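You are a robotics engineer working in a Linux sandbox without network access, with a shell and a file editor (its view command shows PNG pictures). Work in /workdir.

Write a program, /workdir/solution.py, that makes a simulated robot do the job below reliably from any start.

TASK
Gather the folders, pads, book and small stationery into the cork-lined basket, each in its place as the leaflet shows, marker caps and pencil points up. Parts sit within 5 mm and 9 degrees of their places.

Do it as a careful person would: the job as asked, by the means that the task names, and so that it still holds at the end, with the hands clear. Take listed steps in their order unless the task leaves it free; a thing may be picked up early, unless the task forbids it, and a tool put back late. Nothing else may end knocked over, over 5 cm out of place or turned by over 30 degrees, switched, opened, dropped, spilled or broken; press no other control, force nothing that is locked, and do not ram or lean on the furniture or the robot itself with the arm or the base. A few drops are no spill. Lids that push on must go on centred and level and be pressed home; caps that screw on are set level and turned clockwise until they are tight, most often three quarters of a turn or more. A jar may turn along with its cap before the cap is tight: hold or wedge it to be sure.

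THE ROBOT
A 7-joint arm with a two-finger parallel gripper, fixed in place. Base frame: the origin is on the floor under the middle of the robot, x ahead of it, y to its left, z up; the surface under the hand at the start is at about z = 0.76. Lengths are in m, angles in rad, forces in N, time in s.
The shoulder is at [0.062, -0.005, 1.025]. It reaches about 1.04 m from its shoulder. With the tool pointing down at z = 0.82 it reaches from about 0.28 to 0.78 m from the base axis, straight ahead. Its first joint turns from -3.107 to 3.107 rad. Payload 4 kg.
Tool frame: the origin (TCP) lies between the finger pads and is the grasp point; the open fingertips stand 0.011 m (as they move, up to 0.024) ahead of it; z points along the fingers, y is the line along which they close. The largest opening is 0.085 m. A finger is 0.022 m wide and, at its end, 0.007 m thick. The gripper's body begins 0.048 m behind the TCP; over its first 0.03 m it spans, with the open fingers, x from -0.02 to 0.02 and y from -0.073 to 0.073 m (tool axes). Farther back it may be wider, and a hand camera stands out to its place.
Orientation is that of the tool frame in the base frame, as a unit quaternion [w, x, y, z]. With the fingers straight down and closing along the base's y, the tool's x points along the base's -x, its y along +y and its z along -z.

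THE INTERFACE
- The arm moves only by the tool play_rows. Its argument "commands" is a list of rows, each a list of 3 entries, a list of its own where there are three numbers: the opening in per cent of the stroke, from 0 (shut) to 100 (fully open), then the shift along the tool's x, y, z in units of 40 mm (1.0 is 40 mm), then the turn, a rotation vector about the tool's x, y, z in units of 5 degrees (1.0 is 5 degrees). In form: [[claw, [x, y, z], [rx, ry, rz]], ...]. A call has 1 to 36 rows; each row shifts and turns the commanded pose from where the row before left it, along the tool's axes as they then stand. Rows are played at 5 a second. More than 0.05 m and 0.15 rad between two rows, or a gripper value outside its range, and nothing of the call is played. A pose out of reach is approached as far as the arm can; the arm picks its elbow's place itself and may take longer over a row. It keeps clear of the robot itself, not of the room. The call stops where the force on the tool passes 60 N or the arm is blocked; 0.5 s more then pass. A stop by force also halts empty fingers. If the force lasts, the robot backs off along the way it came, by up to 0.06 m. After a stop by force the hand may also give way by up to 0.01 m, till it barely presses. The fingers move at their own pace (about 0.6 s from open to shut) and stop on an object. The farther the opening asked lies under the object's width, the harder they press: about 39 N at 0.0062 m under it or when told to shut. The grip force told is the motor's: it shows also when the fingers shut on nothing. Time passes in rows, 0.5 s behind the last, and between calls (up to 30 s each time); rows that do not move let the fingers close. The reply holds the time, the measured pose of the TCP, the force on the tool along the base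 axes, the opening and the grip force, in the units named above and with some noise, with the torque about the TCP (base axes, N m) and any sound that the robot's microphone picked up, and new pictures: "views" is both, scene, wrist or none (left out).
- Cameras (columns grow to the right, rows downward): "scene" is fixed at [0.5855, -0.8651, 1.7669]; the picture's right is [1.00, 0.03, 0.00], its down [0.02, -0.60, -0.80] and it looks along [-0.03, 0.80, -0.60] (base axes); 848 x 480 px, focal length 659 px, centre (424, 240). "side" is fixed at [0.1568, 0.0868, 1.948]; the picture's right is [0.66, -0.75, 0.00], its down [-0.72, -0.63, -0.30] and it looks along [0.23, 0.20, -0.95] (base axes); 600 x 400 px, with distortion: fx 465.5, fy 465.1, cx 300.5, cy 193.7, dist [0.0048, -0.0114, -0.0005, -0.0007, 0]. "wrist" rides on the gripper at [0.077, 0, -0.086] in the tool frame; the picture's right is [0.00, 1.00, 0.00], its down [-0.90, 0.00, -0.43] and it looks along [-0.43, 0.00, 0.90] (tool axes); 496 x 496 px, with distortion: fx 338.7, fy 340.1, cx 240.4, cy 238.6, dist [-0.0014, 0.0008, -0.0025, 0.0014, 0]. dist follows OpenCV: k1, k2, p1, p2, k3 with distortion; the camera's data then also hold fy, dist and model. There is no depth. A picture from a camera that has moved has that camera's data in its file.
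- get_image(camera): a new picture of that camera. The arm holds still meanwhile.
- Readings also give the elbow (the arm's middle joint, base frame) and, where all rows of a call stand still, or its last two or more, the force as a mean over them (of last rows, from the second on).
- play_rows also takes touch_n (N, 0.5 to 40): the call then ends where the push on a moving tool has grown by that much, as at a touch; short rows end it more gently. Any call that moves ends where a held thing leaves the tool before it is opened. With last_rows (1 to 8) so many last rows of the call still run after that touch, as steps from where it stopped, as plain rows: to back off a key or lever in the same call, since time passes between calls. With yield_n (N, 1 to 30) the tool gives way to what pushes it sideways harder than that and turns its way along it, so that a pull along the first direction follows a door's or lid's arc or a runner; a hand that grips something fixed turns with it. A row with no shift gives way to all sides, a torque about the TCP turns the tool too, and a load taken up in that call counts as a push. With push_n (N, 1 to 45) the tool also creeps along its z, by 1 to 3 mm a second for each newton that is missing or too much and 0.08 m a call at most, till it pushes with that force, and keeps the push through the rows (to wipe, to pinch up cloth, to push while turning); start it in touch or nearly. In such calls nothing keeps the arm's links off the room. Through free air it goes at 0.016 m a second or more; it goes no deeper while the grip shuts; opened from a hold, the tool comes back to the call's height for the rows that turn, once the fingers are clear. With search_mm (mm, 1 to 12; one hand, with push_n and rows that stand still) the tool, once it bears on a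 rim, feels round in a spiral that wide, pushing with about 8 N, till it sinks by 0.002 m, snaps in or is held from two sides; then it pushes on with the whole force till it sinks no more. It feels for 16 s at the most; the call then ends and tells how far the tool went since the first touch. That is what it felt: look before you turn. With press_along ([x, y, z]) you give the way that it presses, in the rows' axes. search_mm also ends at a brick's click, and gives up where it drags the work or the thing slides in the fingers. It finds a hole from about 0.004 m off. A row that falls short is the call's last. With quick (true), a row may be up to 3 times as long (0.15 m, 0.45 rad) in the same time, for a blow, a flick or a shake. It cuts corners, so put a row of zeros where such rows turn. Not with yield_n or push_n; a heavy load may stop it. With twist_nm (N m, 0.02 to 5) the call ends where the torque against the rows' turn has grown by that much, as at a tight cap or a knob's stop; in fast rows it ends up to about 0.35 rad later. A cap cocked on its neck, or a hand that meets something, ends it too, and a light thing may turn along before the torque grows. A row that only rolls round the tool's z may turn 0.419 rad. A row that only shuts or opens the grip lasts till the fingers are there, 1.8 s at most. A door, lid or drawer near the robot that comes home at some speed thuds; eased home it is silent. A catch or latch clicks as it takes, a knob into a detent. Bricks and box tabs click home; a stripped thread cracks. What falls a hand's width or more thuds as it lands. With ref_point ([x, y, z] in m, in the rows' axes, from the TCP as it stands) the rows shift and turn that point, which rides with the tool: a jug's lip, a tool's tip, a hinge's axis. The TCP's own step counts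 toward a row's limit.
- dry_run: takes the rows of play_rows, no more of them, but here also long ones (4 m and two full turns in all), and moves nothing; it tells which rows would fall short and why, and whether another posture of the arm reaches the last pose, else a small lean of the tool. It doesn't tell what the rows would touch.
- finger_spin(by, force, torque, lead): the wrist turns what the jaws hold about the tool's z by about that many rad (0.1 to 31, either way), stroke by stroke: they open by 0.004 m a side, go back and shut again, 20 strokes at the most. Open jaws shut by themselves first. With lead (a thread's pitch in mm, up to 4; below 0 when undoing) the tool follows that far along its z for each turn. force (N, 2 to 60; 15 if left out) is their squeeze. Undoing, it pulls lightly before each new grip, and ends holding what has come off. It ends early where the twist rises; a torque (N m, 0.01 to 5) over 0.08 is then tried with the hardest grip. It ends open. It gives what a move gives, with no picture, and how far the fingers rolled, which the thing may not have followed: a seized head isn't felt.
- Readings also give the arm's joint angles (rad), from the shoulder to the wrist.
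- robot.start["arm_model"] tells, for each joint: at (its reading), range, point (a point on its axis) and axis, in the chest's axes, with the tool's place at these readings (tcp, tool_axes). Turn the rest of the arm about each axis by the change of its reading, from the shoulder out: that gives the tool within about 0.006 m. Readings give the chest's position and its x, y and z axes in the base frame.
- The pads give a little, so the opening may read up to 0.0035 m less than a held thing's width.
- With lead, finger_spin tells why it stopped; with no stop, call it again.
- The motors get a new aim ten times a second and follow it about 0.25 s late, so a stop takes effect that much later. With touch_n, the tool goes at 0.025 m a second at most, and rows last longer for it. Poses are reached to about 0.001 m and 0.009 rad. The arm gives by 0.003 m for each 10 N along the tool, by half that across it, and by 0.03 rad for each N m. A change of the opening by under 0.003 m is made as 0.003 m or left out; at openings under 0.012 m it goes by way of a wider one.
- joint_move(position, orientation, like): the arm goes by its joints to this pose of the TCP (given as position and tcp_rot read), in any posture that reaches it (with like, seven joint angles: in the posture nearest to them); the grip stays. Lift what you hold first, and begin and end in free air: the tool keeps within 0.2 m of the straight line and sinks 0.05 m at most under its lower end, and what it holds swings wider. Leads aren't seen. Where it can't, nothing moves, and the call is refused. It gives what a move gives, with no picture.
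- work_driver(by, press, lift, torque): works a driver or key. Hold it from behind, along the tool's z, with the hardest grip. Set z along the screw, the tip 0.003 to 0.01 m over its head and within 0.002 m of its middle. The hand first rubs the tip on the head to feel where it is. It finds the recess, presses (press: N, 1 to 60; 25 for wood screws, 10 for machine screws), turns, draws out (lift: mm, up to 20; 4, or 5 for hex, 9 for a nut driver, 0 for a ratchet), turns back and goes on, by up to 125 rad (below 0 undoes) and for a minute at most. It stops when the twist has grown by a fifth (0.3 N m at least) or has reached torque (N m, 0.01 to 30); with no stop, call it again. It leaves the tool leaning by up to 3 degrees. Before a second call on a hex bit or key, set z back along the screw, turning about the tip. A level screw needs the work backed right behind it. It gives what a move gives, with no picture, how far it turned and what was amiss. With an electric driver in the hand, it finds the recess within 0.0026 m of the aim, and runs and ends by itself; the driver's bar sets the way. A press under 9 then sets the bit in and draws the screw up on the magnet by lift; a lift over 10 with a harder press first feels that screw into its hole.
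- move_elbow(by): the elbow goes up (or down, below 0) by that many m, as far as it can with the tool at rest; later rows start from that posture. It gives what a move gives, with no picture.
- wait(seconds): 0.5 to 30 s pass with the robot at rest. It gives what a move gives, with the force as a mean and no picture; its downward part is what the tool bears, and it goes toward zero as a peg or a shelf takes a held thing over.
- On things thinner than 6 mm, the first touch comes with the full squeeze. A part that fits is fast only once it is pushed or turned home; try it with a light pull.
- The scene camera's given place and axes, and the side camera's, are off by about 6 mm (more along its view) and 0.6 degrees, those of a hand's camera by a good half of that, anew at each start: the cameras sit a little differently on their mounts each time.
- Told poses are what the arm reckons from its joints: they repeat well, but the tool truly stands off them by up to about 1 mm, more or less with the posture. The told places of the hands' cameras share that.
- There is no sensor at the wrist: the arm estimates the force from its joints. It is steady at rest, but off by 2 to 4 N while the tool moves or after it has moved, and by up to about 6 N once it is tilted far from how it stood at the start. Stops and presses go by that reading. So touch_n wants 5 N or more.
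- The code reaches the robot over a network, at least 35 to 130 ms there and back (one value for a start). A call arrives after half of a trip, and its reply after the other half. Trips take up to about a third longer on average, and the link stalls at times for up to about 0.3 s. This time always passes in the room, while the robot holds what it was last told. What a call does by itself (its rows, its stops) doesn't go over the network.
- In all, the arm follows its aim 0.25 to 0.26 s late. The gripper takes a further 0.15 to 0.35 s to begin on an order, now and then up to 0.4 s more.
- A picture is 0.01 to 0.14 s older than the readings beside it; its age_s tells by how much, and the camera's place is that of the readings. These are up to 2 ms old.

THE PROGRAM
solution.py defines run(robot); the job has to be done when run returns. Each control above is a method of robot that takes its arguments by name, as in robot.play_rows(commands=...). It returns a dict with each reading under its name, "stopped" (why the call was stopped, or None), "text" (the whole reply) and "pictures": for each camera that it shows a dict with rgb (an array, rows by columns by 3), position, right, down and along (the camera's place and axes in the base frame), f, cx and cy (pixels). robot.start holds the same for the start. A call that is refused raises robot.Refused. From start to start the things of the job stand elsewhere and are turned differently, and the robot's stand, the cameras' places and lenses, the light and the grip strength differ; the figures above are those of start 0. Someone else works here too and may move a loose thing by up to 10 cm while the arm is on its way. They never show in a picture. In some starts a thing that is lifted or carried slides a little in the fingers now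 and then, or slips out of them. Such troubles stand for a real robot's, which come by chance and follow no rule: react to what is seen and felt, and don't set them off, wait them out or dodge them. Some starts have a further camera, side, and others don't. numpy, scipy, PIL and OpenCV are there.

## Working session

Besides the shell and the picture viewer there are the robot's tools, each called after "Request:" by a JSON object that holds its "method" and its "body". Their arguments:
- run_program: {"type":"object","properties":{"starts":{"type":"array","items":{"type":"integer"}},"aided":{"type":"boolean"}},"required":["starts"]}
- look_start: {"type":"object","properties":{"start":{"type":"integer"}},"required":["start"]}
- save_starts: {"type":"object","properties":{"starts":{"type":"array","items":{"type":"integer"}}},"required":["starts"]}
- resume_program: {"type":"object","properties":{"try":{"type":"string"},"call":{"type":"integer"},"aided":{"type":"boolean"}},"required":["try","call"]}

Start 0 reads:
time: 0.0
position: [0.3722, 0.24, 1.069]
tcp_rot: [0.0, 0.0, 1.0, 0.0]
wrist_force: [0.0, 0.0, 0.0]
moment: [0.0, 0.0, 0.0]
grip_width: 0.0853
grip_force: 0.0
joint angles: [0.38, 0.223, -0.346, 1.545, 0.077, 1.386, 2.409]
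elbow: [0.147, 0.0282, 1.436]
chest position: [-0.0, 0.0001, 1.0249]
chest axes: [[1.0, 0.0, 0.0], [0.0, 1.0, 0.0], [0.0, 0.0, 1.0]]
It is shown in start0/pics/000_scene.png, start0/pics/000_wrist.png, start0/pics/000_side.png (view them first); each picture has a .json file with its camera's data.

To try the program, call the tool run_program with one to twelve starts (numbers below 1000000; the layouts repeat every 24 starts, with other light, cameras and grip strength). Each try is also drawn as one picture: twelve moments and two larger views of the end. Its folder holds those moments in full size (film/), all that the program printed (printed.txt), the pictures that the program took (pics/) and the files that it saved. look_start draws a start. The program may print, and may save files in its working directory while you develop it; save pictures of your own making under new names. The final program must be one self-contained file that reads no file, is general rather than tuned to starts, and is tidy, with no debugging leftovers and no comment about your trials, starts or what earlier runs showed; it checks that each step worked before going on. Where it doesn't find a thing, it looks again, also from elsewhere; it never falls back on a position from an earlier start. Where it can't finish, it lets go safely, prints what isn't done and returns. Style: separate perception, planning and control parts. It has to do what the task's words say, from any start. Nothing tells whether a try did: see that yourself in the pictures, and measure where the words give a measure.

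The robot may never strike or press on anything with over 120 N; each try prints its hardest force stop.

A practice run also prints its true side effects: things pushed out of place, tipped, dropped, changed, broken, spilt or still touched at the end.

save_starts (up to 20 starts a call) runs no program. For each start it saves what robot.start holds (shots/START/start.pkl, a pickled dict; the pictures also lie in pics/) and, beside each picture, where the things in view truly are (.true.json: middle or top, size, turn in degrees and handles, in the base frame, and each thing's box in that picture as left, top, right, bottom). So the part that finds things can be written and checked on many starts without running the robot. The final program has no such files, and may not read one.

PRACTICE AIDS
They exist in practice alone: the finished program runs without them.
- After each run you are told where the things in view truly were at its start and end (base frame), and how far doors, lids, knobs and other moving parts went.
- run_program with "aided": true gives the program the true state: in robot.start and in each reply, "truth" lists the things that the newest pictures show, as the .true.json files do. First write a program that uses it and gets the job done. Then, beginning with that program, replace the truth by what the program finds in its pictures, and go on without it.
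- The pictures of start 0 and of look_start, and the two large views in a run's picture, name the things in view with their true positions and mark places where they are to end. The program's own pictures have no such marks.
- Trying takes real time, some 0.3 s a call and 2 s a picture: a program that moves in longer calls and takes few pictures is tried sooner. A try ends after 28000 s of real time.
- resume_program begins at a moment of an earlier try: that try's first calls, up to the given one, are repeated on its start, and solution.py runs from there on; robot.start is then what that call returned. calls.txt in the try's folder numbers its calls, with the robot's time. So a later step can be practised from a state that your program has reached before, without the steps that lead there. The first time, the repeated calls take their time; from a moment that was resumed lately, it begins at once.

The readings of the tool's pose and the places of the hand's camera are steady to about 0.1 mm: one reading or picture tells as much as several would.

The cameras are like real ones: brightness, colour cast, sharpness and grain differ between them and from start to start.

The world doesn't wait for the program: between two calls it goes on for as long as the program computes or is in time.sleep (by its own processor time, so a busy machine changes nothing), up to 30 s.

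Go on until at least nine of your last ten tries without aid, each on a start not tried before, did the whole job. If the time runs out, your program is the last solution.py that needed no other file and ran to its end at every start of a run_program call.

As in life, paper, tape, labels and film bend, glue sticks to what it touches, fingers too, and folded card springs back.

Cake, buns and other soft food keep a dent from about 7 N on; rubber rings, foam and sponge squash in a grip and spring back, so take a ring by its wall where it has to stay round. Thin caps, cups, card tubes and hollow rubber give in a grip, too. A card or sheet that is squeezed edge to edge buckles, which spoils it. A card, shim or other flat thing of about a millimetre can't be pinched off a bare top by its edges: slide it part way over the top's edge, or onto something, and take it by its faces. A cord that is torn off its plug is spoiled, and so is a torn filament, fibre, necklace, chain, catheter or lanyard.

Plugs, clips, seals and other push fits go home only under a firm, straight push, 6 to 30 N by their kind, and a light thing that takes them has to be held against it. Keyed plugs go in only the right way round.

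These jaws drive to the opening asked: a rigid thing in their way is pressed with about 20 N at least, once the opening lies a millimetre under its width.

```bash
cd /workdir; ls -laR . | head -50; for f in start0/pics/*.json; do echo $f; cat $f; echo; done; nproc; free -g; python3 -c "import cv2, scipy, numpy, PIL; print(cv2.__version__, scipy.__version__, numpy.__version__, PIL.__version__)"; python3 --version
```

```text
.:
total 16
drwxr-xr-x  4 agent agent 4096 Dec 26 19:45 .
drwxr-xr-x 22 root  root  4096 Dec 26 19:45 ..
drwxr-xr-x  2 agent agent 4096 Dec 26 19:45 pics
drwxr-xr-x  3 agent agent 4096 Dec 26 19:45 start0

./pics:
total 8
drwxr-xr-x 2 agent agent 4096 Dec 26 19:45 .
drwxr-xr-x 4 agent agent 4096 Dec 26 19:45 ..

./start0:
total 12
drwxr-xr-x 3 agent agent 4096 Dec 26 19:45 .
drwxr-xr-x 4 agent agent 4096 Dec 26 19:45 ..
drwxr-xr-x 2 agent agent 4096 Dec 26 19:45 pics

./start0/pics:
total 1476
drwxr-xr-x 2 agent agent   4096 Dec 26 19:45 .
drwxr-xr-x 3 agent agent   4096 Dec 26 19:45 ..
-rw-r--r-- 1 agent agent    198 Jan  1  1970 000_scene.json
-rw-r--r-- 1 agent agent 694500 Jan  1  1970 000_scene.png
-rw-r--r-- 1 agent agent    276 Jan  1  1970 000_side.json
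-rw-r--r-- 1 agent agent 390167 Jan  1  1970 000_side.png
-rw-r--r-- 1 agent agent    275 Jan  1  1970 000_wrist.json
-rw-r--r-- 1 agent agent 398902 Jan  1  1970 000_wrist.png
start0/pics/000_scene.json
{"position": [0.5855, -0.8651, 1.7669], "right": [0.9994, 0.0332, 0.0], "down": [0.0199, -0.5994, -0.8002], "along": [-0.0266, 0.7997, -0.5998], "f": 659.4, "cx": 424.0, "cy": 240.0, "age_s": 0.114}
start0/pics/000_side.json
{"position": [0.1568, 0.0868, 1.948], "right": [0.6604, -0.751, 0.0], "down": [-0.7162, -0.6298, -0.3006], "along": [0.2257, 0.1985, -0.9538], "f": 465.5, "cx": 300.5, "cy": 193.7, "fy": 465.1, "dist": [0.0048, -0.0114, -0.0005, -0.0007, 0], "model": "radial", "age_s": 0.137}
start0/pics/000_wrist.json
{"position": [0.2959, 0.2401, 1.155], "right": [0.0009, 1.0, -0.0003], "down": [0.9032, -0.0007, 0.4292], "along": [0.4292, -0.0007, -0.9032], "f": 338.7, "cx": 240.4, "cy": 238.6, "fy": 340.1, "dist": [-0.0014, 0.0008, -0.0025, 0.0014, 0], "model": "radial", "age_s": 0.109}
2
               total        used        free      shared  buff/cache   available
Mem:               3           0           3           0           0           3
Swap:              0           0           0
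4.12.0 1.16.1 2.3.5 12.3.0
Python 3.13.15
```

View /workdir/start0/pics/000_scene.png

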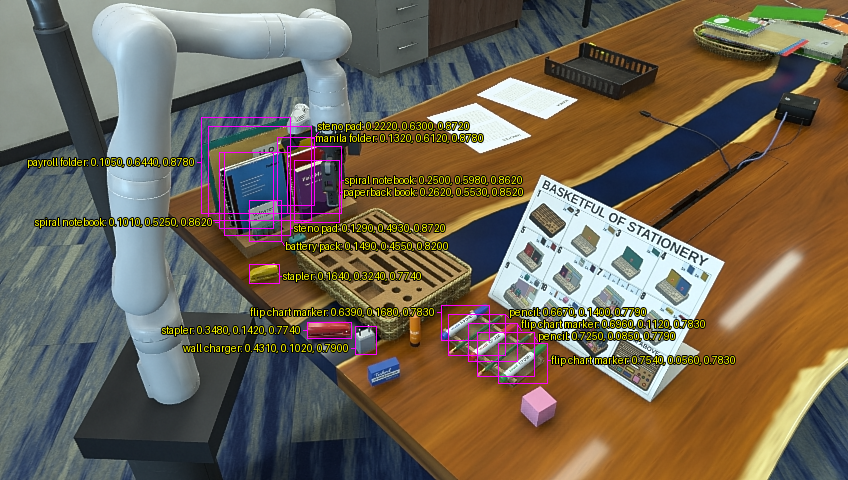

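View /workdir/start0/pics/000_wrist.png

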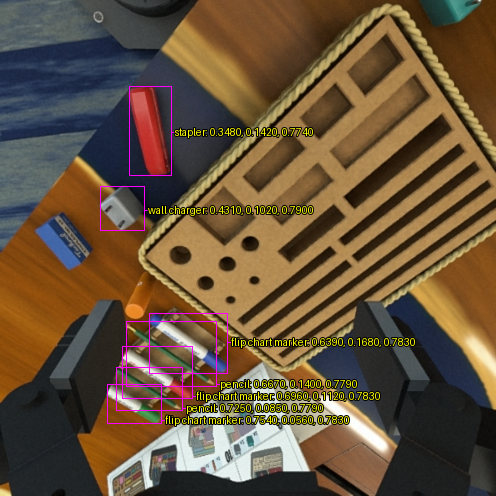

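View /workdir/start0/pics/000_side.png

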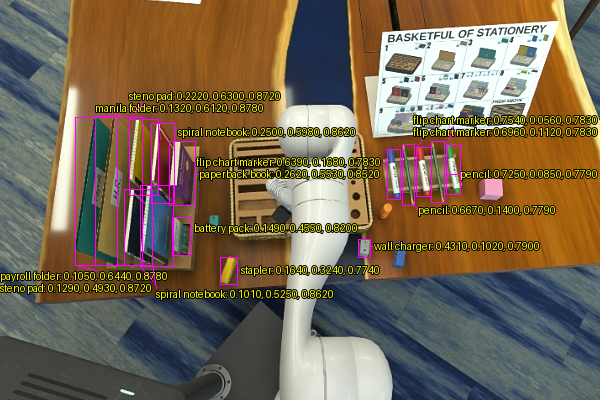

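Request:
{"method": "save_starts", "body": {"starts": [0,1,2,3,4,5,6,7,8,9,10,11]}}

```text
shots/0: start.pkl, pics/000_scene.true.json, pics/000_wrist.true.json, pics/000_side.true.json
shots/1: start.pkl, pics/000_scene.true.json, pics/000_wrist.true.json, pics/000_side.true.json
shots/2: start.pkl, pics/000_scene.true.json, pics/000_wrist.true.json, pics/000_side.true.json
shots/3: start.pkl, pics/000_scene.true.json, pics/000_wrist.true.json, pics/000_side.true.json
shots/4: start.pkl, pics/000_scene.true.json, pics/000_wrist.true.json, pics/000_side.true.json
shots/5: start.pkl, pics/000_scene.true.json, pics/000_wrist.true.json, pics/000_side.true.json
shots/6: start.pkl, pics/000_scene.true.json, pics/000_wrist.true.json, pics/000_side.true.json
shots/7: start.pkl, pics/000_scene.true.json, pics/000_wrist.true.json, pics/000_side.true.json
shots/8: start.pkl, pics/000_scene.true.json, pics/000_wrist.true.json, pics/000_side.true.json
shots/9: start.pkl, pics/000_scene.true.json, pics/000_wrist.true.json, pics/000_side.true.json
shots/10: start.pkl, pics/000_scene.true.json, pics/000_wrist.true.json, pics/000_side.true.json
shots/11: start.pkl, pics/000_scene.true.json, pics/000_wrist.true.json, pics/000_side.true.json
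```

Request:
{"method": "look_start", "body": {"start": 1}}

```text
time: 0.0
position: [0.4147, -0.1984, 1.0814]
tcp_rot: [0.0, 0.0, 1.0, 0.0]
wrist_force: [0.0, 0.0, 0.0]
moment: [0.0, 0.0, 0.0]
grip_width: 0.0852
grip_force: 0.0
joint angles: [-0.037, 0.246, 0.627, 1.499, -0.145, 1.442, -2.475]
elbow: [0.1659, -0.0111, 1.4318]
chest position: [-0.0, 0.0001, 1.0249]
chest axes: [[1.0, -0.0004, 0.0], [0.0004, 1.0, 0.0], [0.0, 0.0, 1.0]]
pictures: runs/002_start1/pics/000_scene.png, runs/002_start1/pics/000_wrist.png, runs/002_start1/pics/000_side.png
```

```bash
cd /workdir; ls -R shots/0 runs; cat shots/0/pics/000_scene.true.json; echo; python3 -c "
import pickle
d=pickle.load(open('shots/0/start.pkl','rb'))
for k,v in d.items():
    if k=='pictures':
        for c,p in v.items():
            print(c,{a:(b if a!='rgb' else b.shape) for a,b in p.items()})
    else: print(k,v)
"
```

```text
runs:
002_start1

runs/002_start1:
pics

runs/002_start1/pics:
000_scene.json
000_scene.png
000_side.json
000_side.png
000_wrist.json
000_wrist.png

shots/0:
pics
start.pkl

shots/0/pics:
000_scene.json
000_scene.png
000_scene.true.json
000_side.json
000_side.png
000_side.true.json
000_wrist.json
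000_wrist.png
000_wrist.true.json
{"time_s": 0.0, "things": [{"name": "manila folder", "centre": [0.132, 0.612, 0.878], "size": [0.305, 0.006, 0.225], "yaw": 41.0, "tilt": 2, "foot_top_z": [0.765, 0.99], "box": [208, 126, 311, 220]}, {"name": "payroll folder", "centre": [0.105, 0.644, 0.878], "size": [0.305, 0.006, 0.225], "yaw": 41.0, "tilt": 2, "foot_top_z": [0.765, 0.99], "box": [201, 117, 290, 213]}, {"name": "steno pad", "centre": [0.222, 0.63, 0.872], "size": [0.146, 0.008, 0.214], "yaw": 41.0, "tilt": 0, "foot_top_z": [0.765, 0.979], "box": [277, 137, 314, 205]}, {"name": "steno pad", "centre": [0.129, 0.493, 0.872], "size": [0.146, 0.008, 0.214], "yaw": 41.0, "tilt": 0, "foot_top_z": [0.765, 0.979], "box": [224, 152, 290, 235]}, {"name": "spiral notebook", "centre": [0.25, 0.598, 0.862], "size": [0.142, 0.008, 0.195], "yaw": 41.0, "tilt": 0, "foot_top_z": [0.765, 0.96], "box": [287, 146, 341, 213]}, {"name": "spiral notebook", "centre": [0.101, 0.525, 0.862], "size": [0.142, 0.008, 0.195], "yaw": 41.0, "tilt": 0, "foot_top_z": [0.765, 0.96], "box": [219, 152, 273, 228]}, {"name": "paperback book", "centre": [0.262, 0.553, 0.852], "size": [0.11, 0.016, 0.175], "yaw": 41.0, "tilt": 0, "foot_top_z": [0.765, 0.94], "box": [294, 160, 339, 222]}, {"name": "battery pack", "centre": [0.149, 0.455, 0.82], "size": [0.075, 0.017, 0.11], "yaw": 41.0, "tilt": 0, "foot_top_z": [0.765, 0.875], "box": [249, 200, 281, 241]}, {"name": "pencil", "centre": [0.667, 0.14, 0.779], "size": [0.007, 0.008, 0.175], "yaw": -44.0, "tilt": 90, "foot_top_z": [0.774, 0.784], "box": [448, 314, 505, 355]}, {"name": "pencil", "centre": [0.725, 0.085, 0.779], "size": [0.007, 0.008, 0.175], "yaw": -44.0, "tilt": 90, "foot_top_z": [0.774, 0.784], "box": [477, 332, 534, 376]}, {"name": "flip chart marker",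 "centre": [0.696, 0.112, 0.783], "size": [0.016, 0.016, 0.136], "yaw": -44.0, "tilt": 90, "foot_top_z": [0.773, 0.792], "box": [468, 323, 517, 361]}, {"name": "flip chart marker", "centre": [0.754, 0.056, 0.783], "size": [0.016, 0.016, 0.136], "yaw": -44.0, "tilt": 90, "foot_top_z": [0.773, 0.792], "box": [498, 343, 547, 383]}, {"name": "flip chart marker", "centre": [0.639, 0.168, 0.783], "size": [0.016, 0.016, 0.136], "yaw": -44.0, "tilt": 90, "foot_top_z": [0.773, 0.792], "box": [441, 305, 489, 340]}, {"name": "stapler", "centre": [0.348, 0.142, 0.774], "size": [0.092, 0.022, 0.029], "yaw": -174.0, "tilt": 0, "foot_top_z": [0.76, 0.789], "box": [307, 322, 351, 338]}, {"name": "stapler", "centre": [0.164, 0.324, 0.774], "size": [0.066, 0.022, 0.029], "yaw": 23.0, "tilt": 0, "foot_top_z": [0.76, 0.789], "box": [249, 264, 279, 283]}, {"name": "wall charger", "centre": [0.431, 0.102, 0.79], "size": [0.038, 0.024, 0.061], "yaw": 33.0, "tilt": 0, "foot_top_z": [0.76, 0.821], "box": [355, 326, 376, 354]}]}
stopped None
text time: 0.0
position: [0.3722, 0.24, 1.069]
tcp_rot: [0.0, 0.0, 1.0, 0.0]
wrist_force: [0.0, 0.0, 0.0]
moment: [0.0, 0.0, 0.0]
grip_width: 0.0853
grip_force: 0.0
joint angles: [0.38, 0.223, -0.346, 1.545, 0.077, 1.386, 2.409]
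elbow: [0.147, 0.0282, 1.436]
chest position: [-0.0, 0.0001, 1.0249]
chest axes: [[1.0, 0.0, 0.0], [0.0, 1.0, 0.0], [0.0, 0.0, 1.0]]
time 0.0
position [0.3722, 0.24, 1.069]
tcp_rot [0.0, 0.0, 1.0, 0.0]
wrist_force [0.0, 0.0, 0.0]
moment [0.0, 0.0, 0.0]
grip_width 0.0853
grip_force 0.0
joint angles [0.38, 0.223, -0.346, 1.545, 0.077, 1.386, 2.409]
elbow [0.147, 0.0282, 1.436]
chest position [-0.0, 0.0001, 1.0249]
chest axes [[1.0, 0.0, 0.0], [0.0, 1.0, 0.0], [0.0, 0.0, 1.0]]
scene {'position': array([ 0.5855, -0.8651,  1.7669]), 'right': array([0.9994, 0.0332, 0.    ]), 'down': array([ 0.0199, -0.5994, -0.8002]), 'along': array([-0.0266,  0.7997, -0.5998]), 'f': 659.4, 'cx': 424.0, 'cy': 240.0, 'age_s': 0.114, 'rgb': (480, 848, 3)}
wrist {'position': array([0.2959, 0.2401, 1.155 ]), 'right': array([ 9.e-04,  1.e+00, -3.e-04]), 'down': array([ 9.032e-01, -7.000e-04,  4.292e-01]), 'along': array([ 4.292e-01, -7.000e-04, -9.032e-01]), 'f': 338.7, 'cx': 240.4, 'cy': 238.6, 'fy': 340.1, 'dist': array([-0.0014,  0.0008, -0.0025,  0.0014,  0.    ]), 'model': 'radial', 'age_s': 0.109, 'rgb': (496, 496, 3)}
side {'position': array([0.1568, 0.0868, 1.948 ]), 'right': array([ 0.6604, -0.751 ,  0.    ]), 'down': array([-0.7162, -0.6298, -0.3006]), 'along': array([ 0.2257,  0.1985, -0.9538]), 'f': 465.5, 'cx': 300.5, 'cy': 193.7, 'fy': 465.1, 'dist': array([ 0.0048, -0.0114, -0.0005, -0.0007,  0.    ]), 'model': 'radial', 'age_s': 0.137, 'rgb': (400, 600, 3)}
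arm_model {'at': [0.38013, 0.2234, -0.34627, 1.54531, 0.07662, 1.38597, 2.40873], 'range': [[-3.05433, 3.05433], [-2.19911, 2.19911], [-3.05433, 3.05433], [0.03491, 2.53073], [-3.05433, 3.05433], [-2.04204, 2.04204], [-3.05433, 3.05433]], 'point': [[0.06, 0.0, -0.1284], [0.062, -0.005, 0.0], [0.1076, 0.0064, 0.2052], [0.1467, 0.0285, 0.4108], [0.2949, 0.1703, 0.373], [0.3722, 0.24, 0.3536], [0.3721, 0.2402, 0.1861]], 'axis': [[0.0, 0.0, 1.0], [-0.3711, 0.9286, 0.0], [-0.2057, -0.0822, -0.9752], [-0.6563, 0.7507, 0.0752], [-0.7309, -0.6574, 0.1834], [-0.6687, 0.7435, -0.0002], [-0.0004, -0.0001, 1.0]], 'slides': [False, False, False, False, False, False, False], 'tcp': [0.3722, 0.2402, 0.0441], 'tool_axes': [[-1.0, 0.0004, -0.0004], [0.0004, 1.0, 0.0001], [0.0004, 0.0001, -1.0]]}
```

View /workdir/runs/002_start1/pics/000_scene.png

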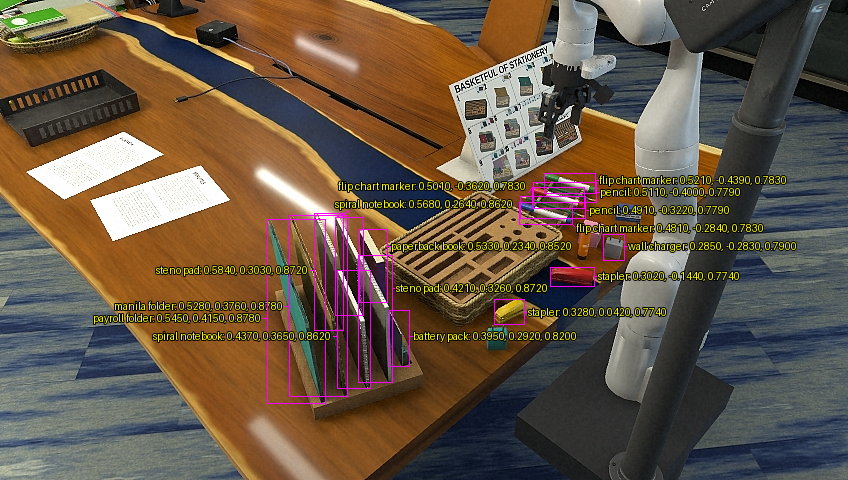

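```bash
cd /workdir; mkdir -p dev; cat > dev/mont.py <<'E'
import sys, cv2, numpy as np
def mont(files, out, cols, scale=1.0, labels=None):
    ims=[cv2.imread(f) if isinstance(f,str) else f for f in files]
    ims=[cv2.resize(i,None,fx=scale,fy=scale,interpolation=cv2.INTER_AREA if scale<1 else cv2.INTER_CUBIC) for i in ims]
    h=max(i.shape[0] for i in ims); w=max(i.shape[1] for i in ims)
    rows=(len(ims)+cols-1)//cols
    M=np.zeros((rows*h,cols*w,3),np.uint8)
    for k,i in enumerate(ims):
        r,c=divmod(k,cols); M[r*h:r*h+i.shape[0],c*w:c*w+i.shape[1]]=i
        if labels: cv2.putText(M,str(labels[k]),(c*w+4,r*h+16),0,0.5,(0,255,255),1)
    cv2.imwrite(out,M)
if __name__=='__main__':
    mont(sys.argv[4:],sys.argv[1],int(sys.argv[2]),float(sys.argv[3]),[f.split('/')[-1] for f in sys.argv[4:]])
E
python3 - <<'E'
import sys; sys.path.insert(0,'dev')
from mont import mont
import pickle, json
mont([f'shots/{i}/pics/000_scene.png' for i in range(6)],'dev/a.png',2,1.0,list(range(6)))
mont([f'shots/{i}/pics/000_scene.png' for i in range(6,12)],'dev/b.png',2,1.0,list(range(6,12)))
mont([f'shots/{i}/pics/000_wrist.png' for i in range(12)],'dev/c.png',4,0.9,list(range(12)))
for i in range(12):
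    d=pickle.load(open(f'shots/{i}/start.pkl','rb'))
    print(i,d['position'],d['tcp_rot'],d['joint angles'],list(d['pictures']),d['pictures']['scene']['position'],d['pictures']['wrist']['f'],d['pictures']['wrist']['rgb'].shape)
    for t in json.load(open(f'shots/{i}/pics/000_scene.true.json'))['things']:
        print('   ',t['name'],t['centre'],t['size'],t['yaw'],t['tilt'])
E
```

```text
0 [0.3722, 0.24, 1.069] [0.0, 0.0, 1.0, 0.0] [0.38, 0.223, -0.346, 1.545, 0.077, 1.386, 2.409] ['scene', 'wrist', 'side'] [ 0.5855 -0.8651  1.7669] 338.7 (496, 496, 3)
    manila folder [0.132, 0.612, 0.878] [0.305, 0.006, 0.225] 41.0 2
    payroll folder [0.105, 0.644, 0.878] [0.305, 0.006, 0.225] 41.0 2
    steno pad [0.222, 0.63, 0.872] [0.146, 0.008, 0.214] 41.0 0
    steno pad [0.129, 0.493, 0.872] [0.146, 0.008, 0.214] 41.0 0
    spiral notebook [0.25, 0.598, 0.862] [0.142, 0.008, 0.195] 41.0 0
    spiral notebook [0.101, 0.525, 0.862] [0.142, 0.008, 0.195] 41.0 0
    paperback book [0.262, 0.553, 0.852] [0.11, 0.016, 0.175] 41.0 0
    battery pack [0.149, 0.455, 0.82] [0.075, 0.017, 0.11] 41.0 0
    pencil [0.667, 0.14, 0.779] [0.007, 0.008, 0.175] -44.0 90
    pencil [0.725, 0.085, 0.779] [0.007, 0.008, 0.175] -44.0 90
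    flip chart marker [0.696, 0.112, 0.783] [0.016, 0.016, 0.136] -44.0 90
    flip chart marker [0.754, 0.056, 0.783] [0.016, 0.016, 0.136] -44.0 90
    flip chart marker [0.639, 0.168, 0.783] [0.016, 0.016, 0.136] -44.0 90
    stapler [0.348, 0.142, 0.774] [0.092, 0.022, 0.029] -174.0 0
    stapler [0.164, 0.324, 0.774] [0.066, 0.022, 0.029] 23.0 0
    wall charger [0.431, 0.102, 0.79] [0.038, 0.024, 0.061] 33.0 0
1 [0.4147, -0.1984, 1.0814] [0.0, 0.0, 1.0, 0.0] [-0.037, 0.246, 0.627, 1.499, -0.145, 1.442, -2.475] ['scene', 'wrist', 'side'] [-0.2465  0.8595  1.7308] 338.7 (496, 496, 3)
    manila folder [0.528, 0.376, 0.878] [0.305, 0.006, 0.225] -23.0 2
    payroll folder [0.545, 0.415, 0.878] [0.305, 0.006, 0.225] -23.0 2
    steno pad [0.584, 0.303, 0.872] [0.146, 0.008, 0.214] -23.0 0
    steno pad [0.421, 0.326, 0.872] [0.146, 0.008, 0.214] -23.0 0
    spiral notebook [0.568, 0.264, 0.862] [0.142, 0.008, 0.195] -23.0 0
    spiral notebook [0.437, 0.365, 0.862] [0.142, 0.008, 0.195] -23.0 0
    paperback book [0.533, 0.234, 0.852] [0.11, 0.016, 0.175] -23.0 0
    battery pack [0.395, 0.292, 0.82] [0.075, 0.017, 0.11] -23.0 0
    pencil [0.491, -0.322, 0.779] [0.007, 0.008, 0.175] -76.0 90
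    pencil [0.511, -0.4, 0.779] [0.007, 0.008, 0.175] -76.0 90
    flip chart marker [0.501, -0.362, 0.783] [0.016, 0.016, 0.136] -76.0 90
    flip chart marker [0.521, -0.439, 0.783] [0.016, 0.016, 0.136] -76.0 90
    flip chart marker [0.481, -0.284, 0.783] [0.016, 0.016, 0.136] -76.0 90
    stapler [0.302, -0.144, 0.774] [0.092, 0.022, 0.029] -148.0 0
    stapler [0.328, 0.042, 0.774] [0.066, 0.022, 0.029] -102.0 0
    wall charger [0.285, -0.283, 0.79] [0.038, 0.024, 0.061] 24.0 0
2 [0.4229, 0.1808, 1.0997] [0.0, 0.0, 1.0, 0.0] [-0.079, 0.298, -0.745, 1.415, 0.201, 1.506, 2.485] ['scene', 'wrist', 'side'] [ 0.1348 -0.1011  2.2037] 338.7 (496, 496, 3)
    manila folder [0.164, 0.581, 0.878] [0.305, 0.006, 0.225] 53.0 2
    payroll folder [0.13, 0.607, 0.878] [0.305, 0.006, 0.225] 53.0 2
    steno pad [0.249, 0.617, 0.872] [0.146, 0.008, 0.214] 53.0 0
    steno pad [0.185, 0.464, 0.872] [0.146, 0.008, 0.214] 53.0 0
    spiral notebook [0.282, 0.591, 0.862] [0.142, 0.008, 0.195] 53.0 0
    spiral notebook [0.152, 0.49, 0.862] [0.142, 0.008, 0.195] 53.0 0
    paperback book [0.303, 0.55, 0.852] [0.11, 0.016, 0.175] 53.0 0
    battery pack [0.212, 0.431, 0.82] [0.075, 0.017, 0.11] 53.0 0
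    pencil [0.672, 0.127, 0.779] [0.007, 0.008, 0.175] -46.0 90
    pencil [0.728, 0.07, 0.779] [0.007, 0.008, 0.175] -46.0 90
    flip chart marker [0.7, 0.098, 0.783] [0.016, 0.016, 0.136] -46.0 90
    flip chart marker [0.756, 0.041, 0.783] [0.016, 0.016, 0.136] -46.0 90
    flip chart marker [0.644, 0.155, 0.783] [0.016, 0.016, 0.136] -46.0 90
    stapler [0.396, 0.098, 0.774] [0.092, 0.022, 0.029] 158.0 0
    stapler [0.249, 0.249, 0.774] [0.066, 0.022, 0.029] -106.0 0
    wall charger [0.79, -0.027, 0.79] [0.038, 0.024, 0.061] -13.0 0
3 [0.1084, 0.3607, 1.0998] [0.0, -0.001, 1.0, 0.0] [1.428, 0.122, -0.009, 1.553, 0.002, 1.464, 1.707] ['scene', 'wrist', 'side'] [ 0.4598 -1.0628  2.1116] 338.7 (496, 496, 3)
    manila folder [0.269, 0.634, 0.878] [0.305, 0.006, 0.225] 53.0 2
    payroll folder [0.235, 0.659, 0.878] [0.305, 0.006, 0.225] 53.0 2
    steno pad [0.353, 0.671, 0.872] [0.146, 0.008, 0.214] 53.0 0
    steno pad [0.291, 0.517, 0.872] [0.146, 0.008, 0.214] 53.0 0
    spiral notebook [0.387, 0.645, 0.862] [0.142, 0.008, 0.195] 53.0 0
    spiral notebook [0.258, 0.542, 0.862] [0.142, 0.008, 0.195] 53.0 0
    paperback book [0.408, 0.605, 0.852] [0.11, 0.016, 0.175] 53.0 0
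    battery pack [0.319, 0.484, 0.82] [0.075, 0.017, 0.11] 53.0 0
    pencil [0.7, 0.095, 0.779] [0.007, 0.008, 0.175] -42.0 90
    pencil [0.76, 0.042, 0.779] [0.007, 0.008, 0.175] -42.0 90
    flip chart marker [0.731, 0.068, 0.783] [0.016, 0.016, 0.136] -42.0 90
    flip chart marker [0.79, 0.014, 0.783] [0.016, 0.016, 0.136] -42.0 90
    flip chart marker [0.671, 0.121, 0.783] [0.016, 0.016, 0.136] -42.0 90
    stapler [0.442, 0.061, 0.774] [0.092, 0.022, 0.029] 65.0 0
    stapler [0.341, 0.205, 0.774] [0.066, 0.022, 0.029] -32.0 0
    wall charger [0.698, -0.163, 0.79] [0.038, 0.024, 0.061] 3.0 0
4 [0.4673, 0.2568, 1.0542] [0.0, 0.001, 1.0, 0.0] [0.354, 0.44, -0.335, 1.292, 0.141, 1.431, 2.463] ['scene', 'wrist', 'side'] [ 0.2197 -0.6624  1.6362] 338.7 (496, 496, 3)
    manila folder [0.51, 0.337, 0.878] [0.305, 0.006, 0.225] -2.0 2
    payroll folder [0.512, 0.379, 0.878] [0.305, 0.006, 0.225] -2.0 2
    steno pad [0.588, 0.288, 0.872] [0.146, 0.008, 0.214] -2.0 0
    steno pad [0.426, 0.253, 0.872] [0.146, 0.008, 0.214] -2.0 0
    spiral notebook [0.586, 0.246, 0.862] [0.142, 0.008, 0.195] -2.0 0
    spiral notebook [0.428, 0.295, 0.862] [0.142, 0.008, 0.195] -2.0 0
    paperback book [0.565, 0.205, 0.852] [0.11, 0.016, 0.175] -2.0 0
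    battery pack [0.415, 0.211, 0.82] [0.075, 0.017, 0.11] -2.0 0
    pencil [0.514, -0.317, 0.779] [0.007, 0.008, 0.175] -89.0 90
    pencil [0.515, -0.397, 0.779] [0.007, 0.008, 0.175] -89.0 90
    flip chart marker [0.515, -0.358, 0.783] [0.016, 0.016, 0.136] -89.0 90
    flip chart marker [0.516, -0.438, 0.783] [0.016, 0.016, 0.136] -89.0 90
    flip chart marker [0.513, -0.278, 0.783] [0.016, 0.016, 0.136] -89.0 90
    stapler [0.306, -0.163, 0.774] [0.092, 0.022, 0.029] -103.0 0
    stapler [0.319, 0.089, 0.774] [0.066, 0.022, 0.029] 43.0 0
    wall charger [0.373, -0.273, 0.79] [0.038, 0.024, 0.061] -58.0 0
5 [0.4225, -0.1561, 1.1211] [0.0, 0.001, 1.0, 0.0] [-0.017, 0.197, 0.501, 1.415, -0.094, 1.552, -2.632] ['scene', 'wrist', 'side'] [0.0705 0.5003 1.5328] 338.7 (496, 496, 3)
    manila folder [0.511, 0.256, 0.878] [0.305, 0.006, 0.225] -1.0 2
    payroll folder [0.511, 0.298, 0.878] [0.305, 0.006, 0.225] -1.0 2
    steno pad [0.59, 0.209, 0.872] [0.146, 0.008, 0.214] -1.0 0
    steno pad [0.429, 0.169, 0.872] [0.146, 0.008, 0.214] -1.0 0
    spiral notebook [0.589, 0.167, 0.862] [0.142, 0.008, 0.195] -1.0 0
    spiral notebook [0.43, 0.211, 0.862] [0.142, 0.008, 0.195] -1.0 0
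    paperback book [0.568, 0.125, 0.852] [0.11, 0.016, 0.175] -1.0 0
    battery pack [0.418, 0.128, 0.82] [0.075, 0.017, 0.11] -1.0 0
    pencil [0.535, -0.445, 0.779] [0.007, 0.008, 0.175] -90.0 90
    pencil [0.534, -0.525, 0.779] [0.007, 0.008, 0.175] -90.0 90
    flip chart marker [0.535, -0.486, 0.783] [0.016, 0.016, 0.136] -90.0 90
    flip chart marker [0.534, -0.566, 0.783] [0.016, 0.016, 0.136] -90.0 90
    flip chart marker [0.535, -0.406, 0.783] [0.016, 0.016, 0.136] -90.0 90
    stapler [0.308, -0.229, 0.774] [0.092, 0.022, 0.029] -177.0 0
    stapler [0.292, 0.071, 0.774] [0.066, 0.022, 0.029] 80.0 0
    wall charger [0.29, -0.505, 0.79] [0.038, 0.024, 0.061] -43.0 0
6 [0.2943, 0.3531, 1.0927] [0.0, 0.0, 1.0, 0.0] [1.016, 0.265, 0.049, 1.396, -0.014, 1.48, 2.173] ['scene', 'wrist', 'side'] [ 0.4624 -0.5701  2.0494] 338.7 (496, 496, 3)
    manila folder [0.215, 0.572, 0.878] [0.305, 0.006, 0.225] 34.0 2
    payroll folder [0.191, 0.607, 0.878] [0.305, 0.006, 0.225] 34.0 2
    steno pad [0.307, 0.579, 0.872] [0.146, 0.008, 0.214] 34.0 0
    steno pad [0.198, 0.454, 0.872] [0.146, 0.008, 0.214] 34.0 0
    spiral notebook [0.33, 0.544, 0.862] [0.142, 0.008, 0.195] 34.0 0
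    spiral notebook [0.175, 0.489, 0.862] [0.142, 0.008, 0.195] 34.0 0
    paperback book [0.337, 0.499, 0.852] [0.11, 0.016, 0.175] 34.0 0
    battery pack [0.213, 0.414, 0.82] [0.075, 0.017, 0.11] 34.0 0
    pencil [0.667, 0.103, 0.779] [0.007, 0.008, 0.175] -48.0 90
    pencil [0.721, 0.044, 0.779] [0.007, 0.008, 0.175] -48.0 90
    flip chart marker [0.694, 0.073, 0.783] [0.016, 0.016, 0.136] -48.0 90
    flip chart marker [0.748, 0.013, 0.783] [0.016, 0.016, 0.136] -48.0 90
    flip chart marker [0.64, 0.132, 0.783] [0.016, 0.016, 0.136] -48.0 90
    stapler [0.467, 0.054, 0.774] [0.092, 0.022, 0.029] -16.0 0
    stapler [0.278, 0.233, 0.774] [0.066, 0.022, 0.029] -132.0 0
    wall charger [0.629, -0.111, 0.79] [0.038, 0.024, 0.061] -74.0 0
7 [0.4358, -0.1479, 1.0711] [0.0, 0.0, 1.0, -0.001] [0.169, 0.253, 0.719, 1.538, -0.168, 1.412, -2.581] ['scene', 'wrist', 'side'] [ 0.0969 -0.6758  1.6689] 338.7 (496, 496, 3)
    manila folder [0.539, 0.407, 0.878] [0.305, 0.006, 0.225] -14.0 2
    payroll folder [0.549, 0.447, 0.878] [0.305, 0.006, 0.225] -14.0 2
    steno pad [0.606, 0.343, 0.872] [0.146, 0.008, 0.214] -14.0 0
    steno pad [0.44, 0.341, 0.872] [0.146, 0.008, 0.214] -14.0 0
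    spiral notebook [0.596, 0.302, 0.862] [0.142, 0.008, 0.195] -14.0 0
    spiral notebook [0.45, 0.382, 0.862] [0.142, 0.008, 0.195] -14.0 0
    paperback book [0.566, 0.267, 0.852] [0.11, 0.016, 0.175] -14.0 0
    battery pack [0.421, 0.303, 0.82] [0.075, 0.017, 0.11] -14.0 0
    pencil [0.522, -0.272, 0.779] [0.007, 0.008, 0.175] -90.0 90
    pencil [0.522, -0.352, 0.779] [0.007, 0.008, 0.175] -90.0 90
    flip chart marker [0.522, -0.313, 0.783] [0.016, 0.016, 0.136] -90.0 90
    flip chart marker [0.522, -0.393, 0.783] [0.016, 0.016, 0.136] -90.0 90
    flip chart marker [0.522, -0.233, 0.783] [0.016, 0.016, 0.136] -90.0 90
    stapler [0.313, -0.112, 0.774] [0.092, 0.022, 0.029] 122.0 0
    stapler [0.313, 0.156, 0.774] [0.066, 0.022, 0.029] -177.0 0
    wall charger [0.386, -0.314, 0.79] [0.038, 0.024, 0.061] 130.0 0
8 [0.1728, 0.3343, 1.1106] [0.0, 0.0, 1.0, 0.0] [1.243, 0.094, 0.002, 1.552, 0.0, 1.496, 1.901] ['scene', 'wrist', 'side'] [ 0.5022 -0.813   2.3165] 338.7 (496, 496, 3)
    manila folder [0.21, 0.66, 0.878] [0.305, 0.006, 0.225] 42.0 2
    payroll folder [0.182, 0.691, 0.878] [0.305, 0.006, 0.225] 42.0 2
    steno pad [0.3, 0.68, 0.872] [0.146, 0.008, 0.214] 42.0 0
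    steno pad [0.21, 0.541, 0.872] [0.146, 0.008, 0.214] 42.0 0
    spiral notebook [0.328, 0.649, 0.862] [0.142, 0.008, 0.195] 42.0 0
    spiral notebook [0.182, 0.572, 0.862] [0.142, 0.008, 0.195] 42.0 0
    paperback book [0.342, 0.605, 0.852] [0.11, 0.016, 0.175] 42.0 0
    battery pack [0.231, 0.503, 0.82] [0.075, 0.017, 0.11] 42.0 0
    pencil [0.672, 0.14, 0.779] [0.007, 0.008, 0.175] -55.0 90
    pencil [0.719, 0.075, 0.779] [0.007, 0.008, 0.175] -55.0 90
    flip chart marker [0.696, 0.106, 0.783] [0.016, 0.016, 0.136] -55.0 90
    flip chart marker [0.742, 0.041, 0.783] [0.016, 0.016, 0.136] -55.0 90
    flip chart marker [0.65, 0.172, 0.783] [0.016, 0.016, 0.136] -55.0 90
    stapler [0.445, 0.15, 0.774] [0.092, 0.022, 0.029] 116.0 0
    stapler [0.234, 0.34, 0.774] [0.066, 0.022, 0.029] -92.0 0
    wall charger [0.61, -0.045, 0.79] [0.038, 0.024, 0.061] 151.0 0
9 [0.4238, 0.1783, 1.1236] [0.0, 0.0, 1.0, 0.0] [-0.073, 0.291, -0.738, 1.342, 0.195, 1.58, 2.499] ['scene', 'wrist', 'side'] [-0.2991  0.4472  1.5917] 338.7 (496, 496, 3)
    manila folder [0.169, 0.637, 0.878] [0.305, 0.006, 0.225] 44.0 2
    payroll folder [0.14, 0.667, 0.878] [0.305, 0.006, 0.225] 44.0 2
    steno pad [0.259, 0.659, 0.872] [0.146, 0.008, 0.214] 44.0 0
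    steno pad [0.172, 0.518, 0.872] [0.146, 0.008, 0.214] 44.0 0
    spiral notebook [0.288, 0.629, 0.862] [0.142, 0.008, 0.195] 44.0 0
    spiral notebook [0.143, 0.549, 0.862] [0.142, 0.008, 0.195] 44.0 0
    paperback book [0.302, 0.585, 0.852] [0.11, 0.016, 0.175] 44.0 0
    battery pack [0.194, 0.481, 0.82] [0.075, 0.017, 0.11] 44.0 0
    pencil [0.669, 0.215, 0.779] [0.007, 0.008, 0.175] -45.0 90
    pencil [0.725, 0.159, 0.779] [0.007, 0.008, 0.175] -45.0 90
    flip chart marker [0.698, 0.186, 0.783] [0.016, 0.016, 0.136] -45.0 90
    flip chart marker [0.754, 0.13, 0.783] [0.016, 0.016, 0.136] -45.0 90
    flip chart marker [0.641, 0.243, 0.783] [0.016, 0.016, 0.136] -45.0 90
    stapler [0.543, 0.146, 0.774] [0.092, 0.022, 0.029] 143.0 0
    stapler [0.278, 0.322, 0.774] [0.066, 0.022, 0.029] -67.0 0
    wall charger [0.828, 0.093, 0.79] [0.038, 0.024, 0.061] -179.0 0
10 [0.3563, 0.2766, 1.092] [-0.002, 0.001, 1.0, 0.0] [0.639, 0.23, -0.14, 1.45, 0.03, 1.466, 2.361] ['scene', 'wrist', 'side'] [ 0.089  -0.5769  1.6347] 338.7 (496, 496, 3)
    manila folder [0.589, 0.397, 0.878] [0.305, 0.006, 0.225] -6.0 2
    payroll folder [0.593, 0.438, 0.878] [0.305, 0.006, 0.225] -6.0 2
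    steno pad [0.664, 0.343, 0.872] [0.146, 0.008, 0.214] -6.0 0
    steno pad [0.5, 0.318, 0.872] [0.146, 0.008, 0.214] -6.0 0
    spiral notebook [0.659, 0.301, 0.862] [0.142, 0.008, 0.195] -6.0 0
    spiral notebook [0.504, 0.36, 0.862] [0.142, 0.008, 0.195] -6.0 0
    paperback book [0.635, 0.262, 0.852] [0.11, 0.016, 0.175] -6.0 0
    battery pack [0.486, 0.277, 0.82] [0.075, 0.017, 0.11] -6.0 0
    pencil [0.497, -0.257, 0.779] [0.007, 0.008, 0.175] -105.0 90
    pencil [0.477, -0.335, 0.779] [0.007, 0.008, 0.175] -105.0 90
    flip chart marker [0.487, -0.297, 0.783] [0.016, 0.016, 0.136] -105.0 90
    flip chart marker [0.467, -0.374, 0.783] [0.016, 0.016, 0.136] -105.0 90
    flip chart marker [0.507, -0.219, 0.783] [0.016, 0.016, 0.136] -105.0 90
    stapler [0.346, -0.221, 0.774] [0.092, 0.022, 0.029] 162.0 0
    stapler [0.308, -0.04, 0.774] [0.066, 0.022, 0.029] 158.0 0
    wall charger [0.314, 0.236, 0.79] [0.038, 0.024, 0.061] 156.0 0
11 [0.4776, -0.2577, 1.0501] [-0.001, 0.001, 1.0, 0.0] [-0.197, 0.475, 0.599, 1.288, -0.262, 1.457, -2.368] ['scene', 'wrist', 'side'] [0.1229 0.7149 1.587 ] 338.7 (496, 496, 3)
    manila folder [0.52, 0.443, 0.878] [0.305, 0.006, 0.225] -6.0 2
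    payroll folder [0.525, 0.485, 0.878] [0.305, 0.006, 0.225] -6.0 2
    steno pad [0.595, 0.389, 0.872] [0.146, 0.008, 0.214] -6.0 0
    steno pad [0.431, 0.365, 0.872] [0.146, 0.008, 0.214] -6.0 0
    spiral notebook [0.59, 0.347, 0.862] [0.142, 0.008, 0.195] -6.0 0
    spiral notebook [0.436, 0.407, 0.862] [0.142, 0.008, 0.195] -6.0 0
    paperback book [0.565, 0.308, 0.852] [0.11, 0.016, 0.175] -6.0 0
    battery pack [0.416, 0.325, 0.82] [0.075, 0.017, 0.11] -6.0 0
    pencil [0.527, -0.233, 0.779] [0.007, 0.008, 0.175] -93.0 90
    pencil [0.523, -0.313, 0.779] [0.007, 0.008, 0.175] -93.0 90
    flip chart marker [0.525, -0.274, 0.783] [0.016, 0.016, 0.136] -93.0 90
    flip chart marker [0.521, -0.354, 0.783] [0.016, 0.016, 0.136] -93.0 90
    flip chart marker [0.529, -0.194, 0.783] [0.016, 0.016, 0.136] -93.0 90
    stapler [0.316, -0.018, 0.774] [0.092, 0.022, 0.029] 110.0 0
    stapler [0.305, 0.261, 0.774] [0.066, 0.022, 0.029] -87.0 0
    wall charger [0.37, -0.236, 0.79] [0.038, 0.024, 0.061] 136.0 0
```

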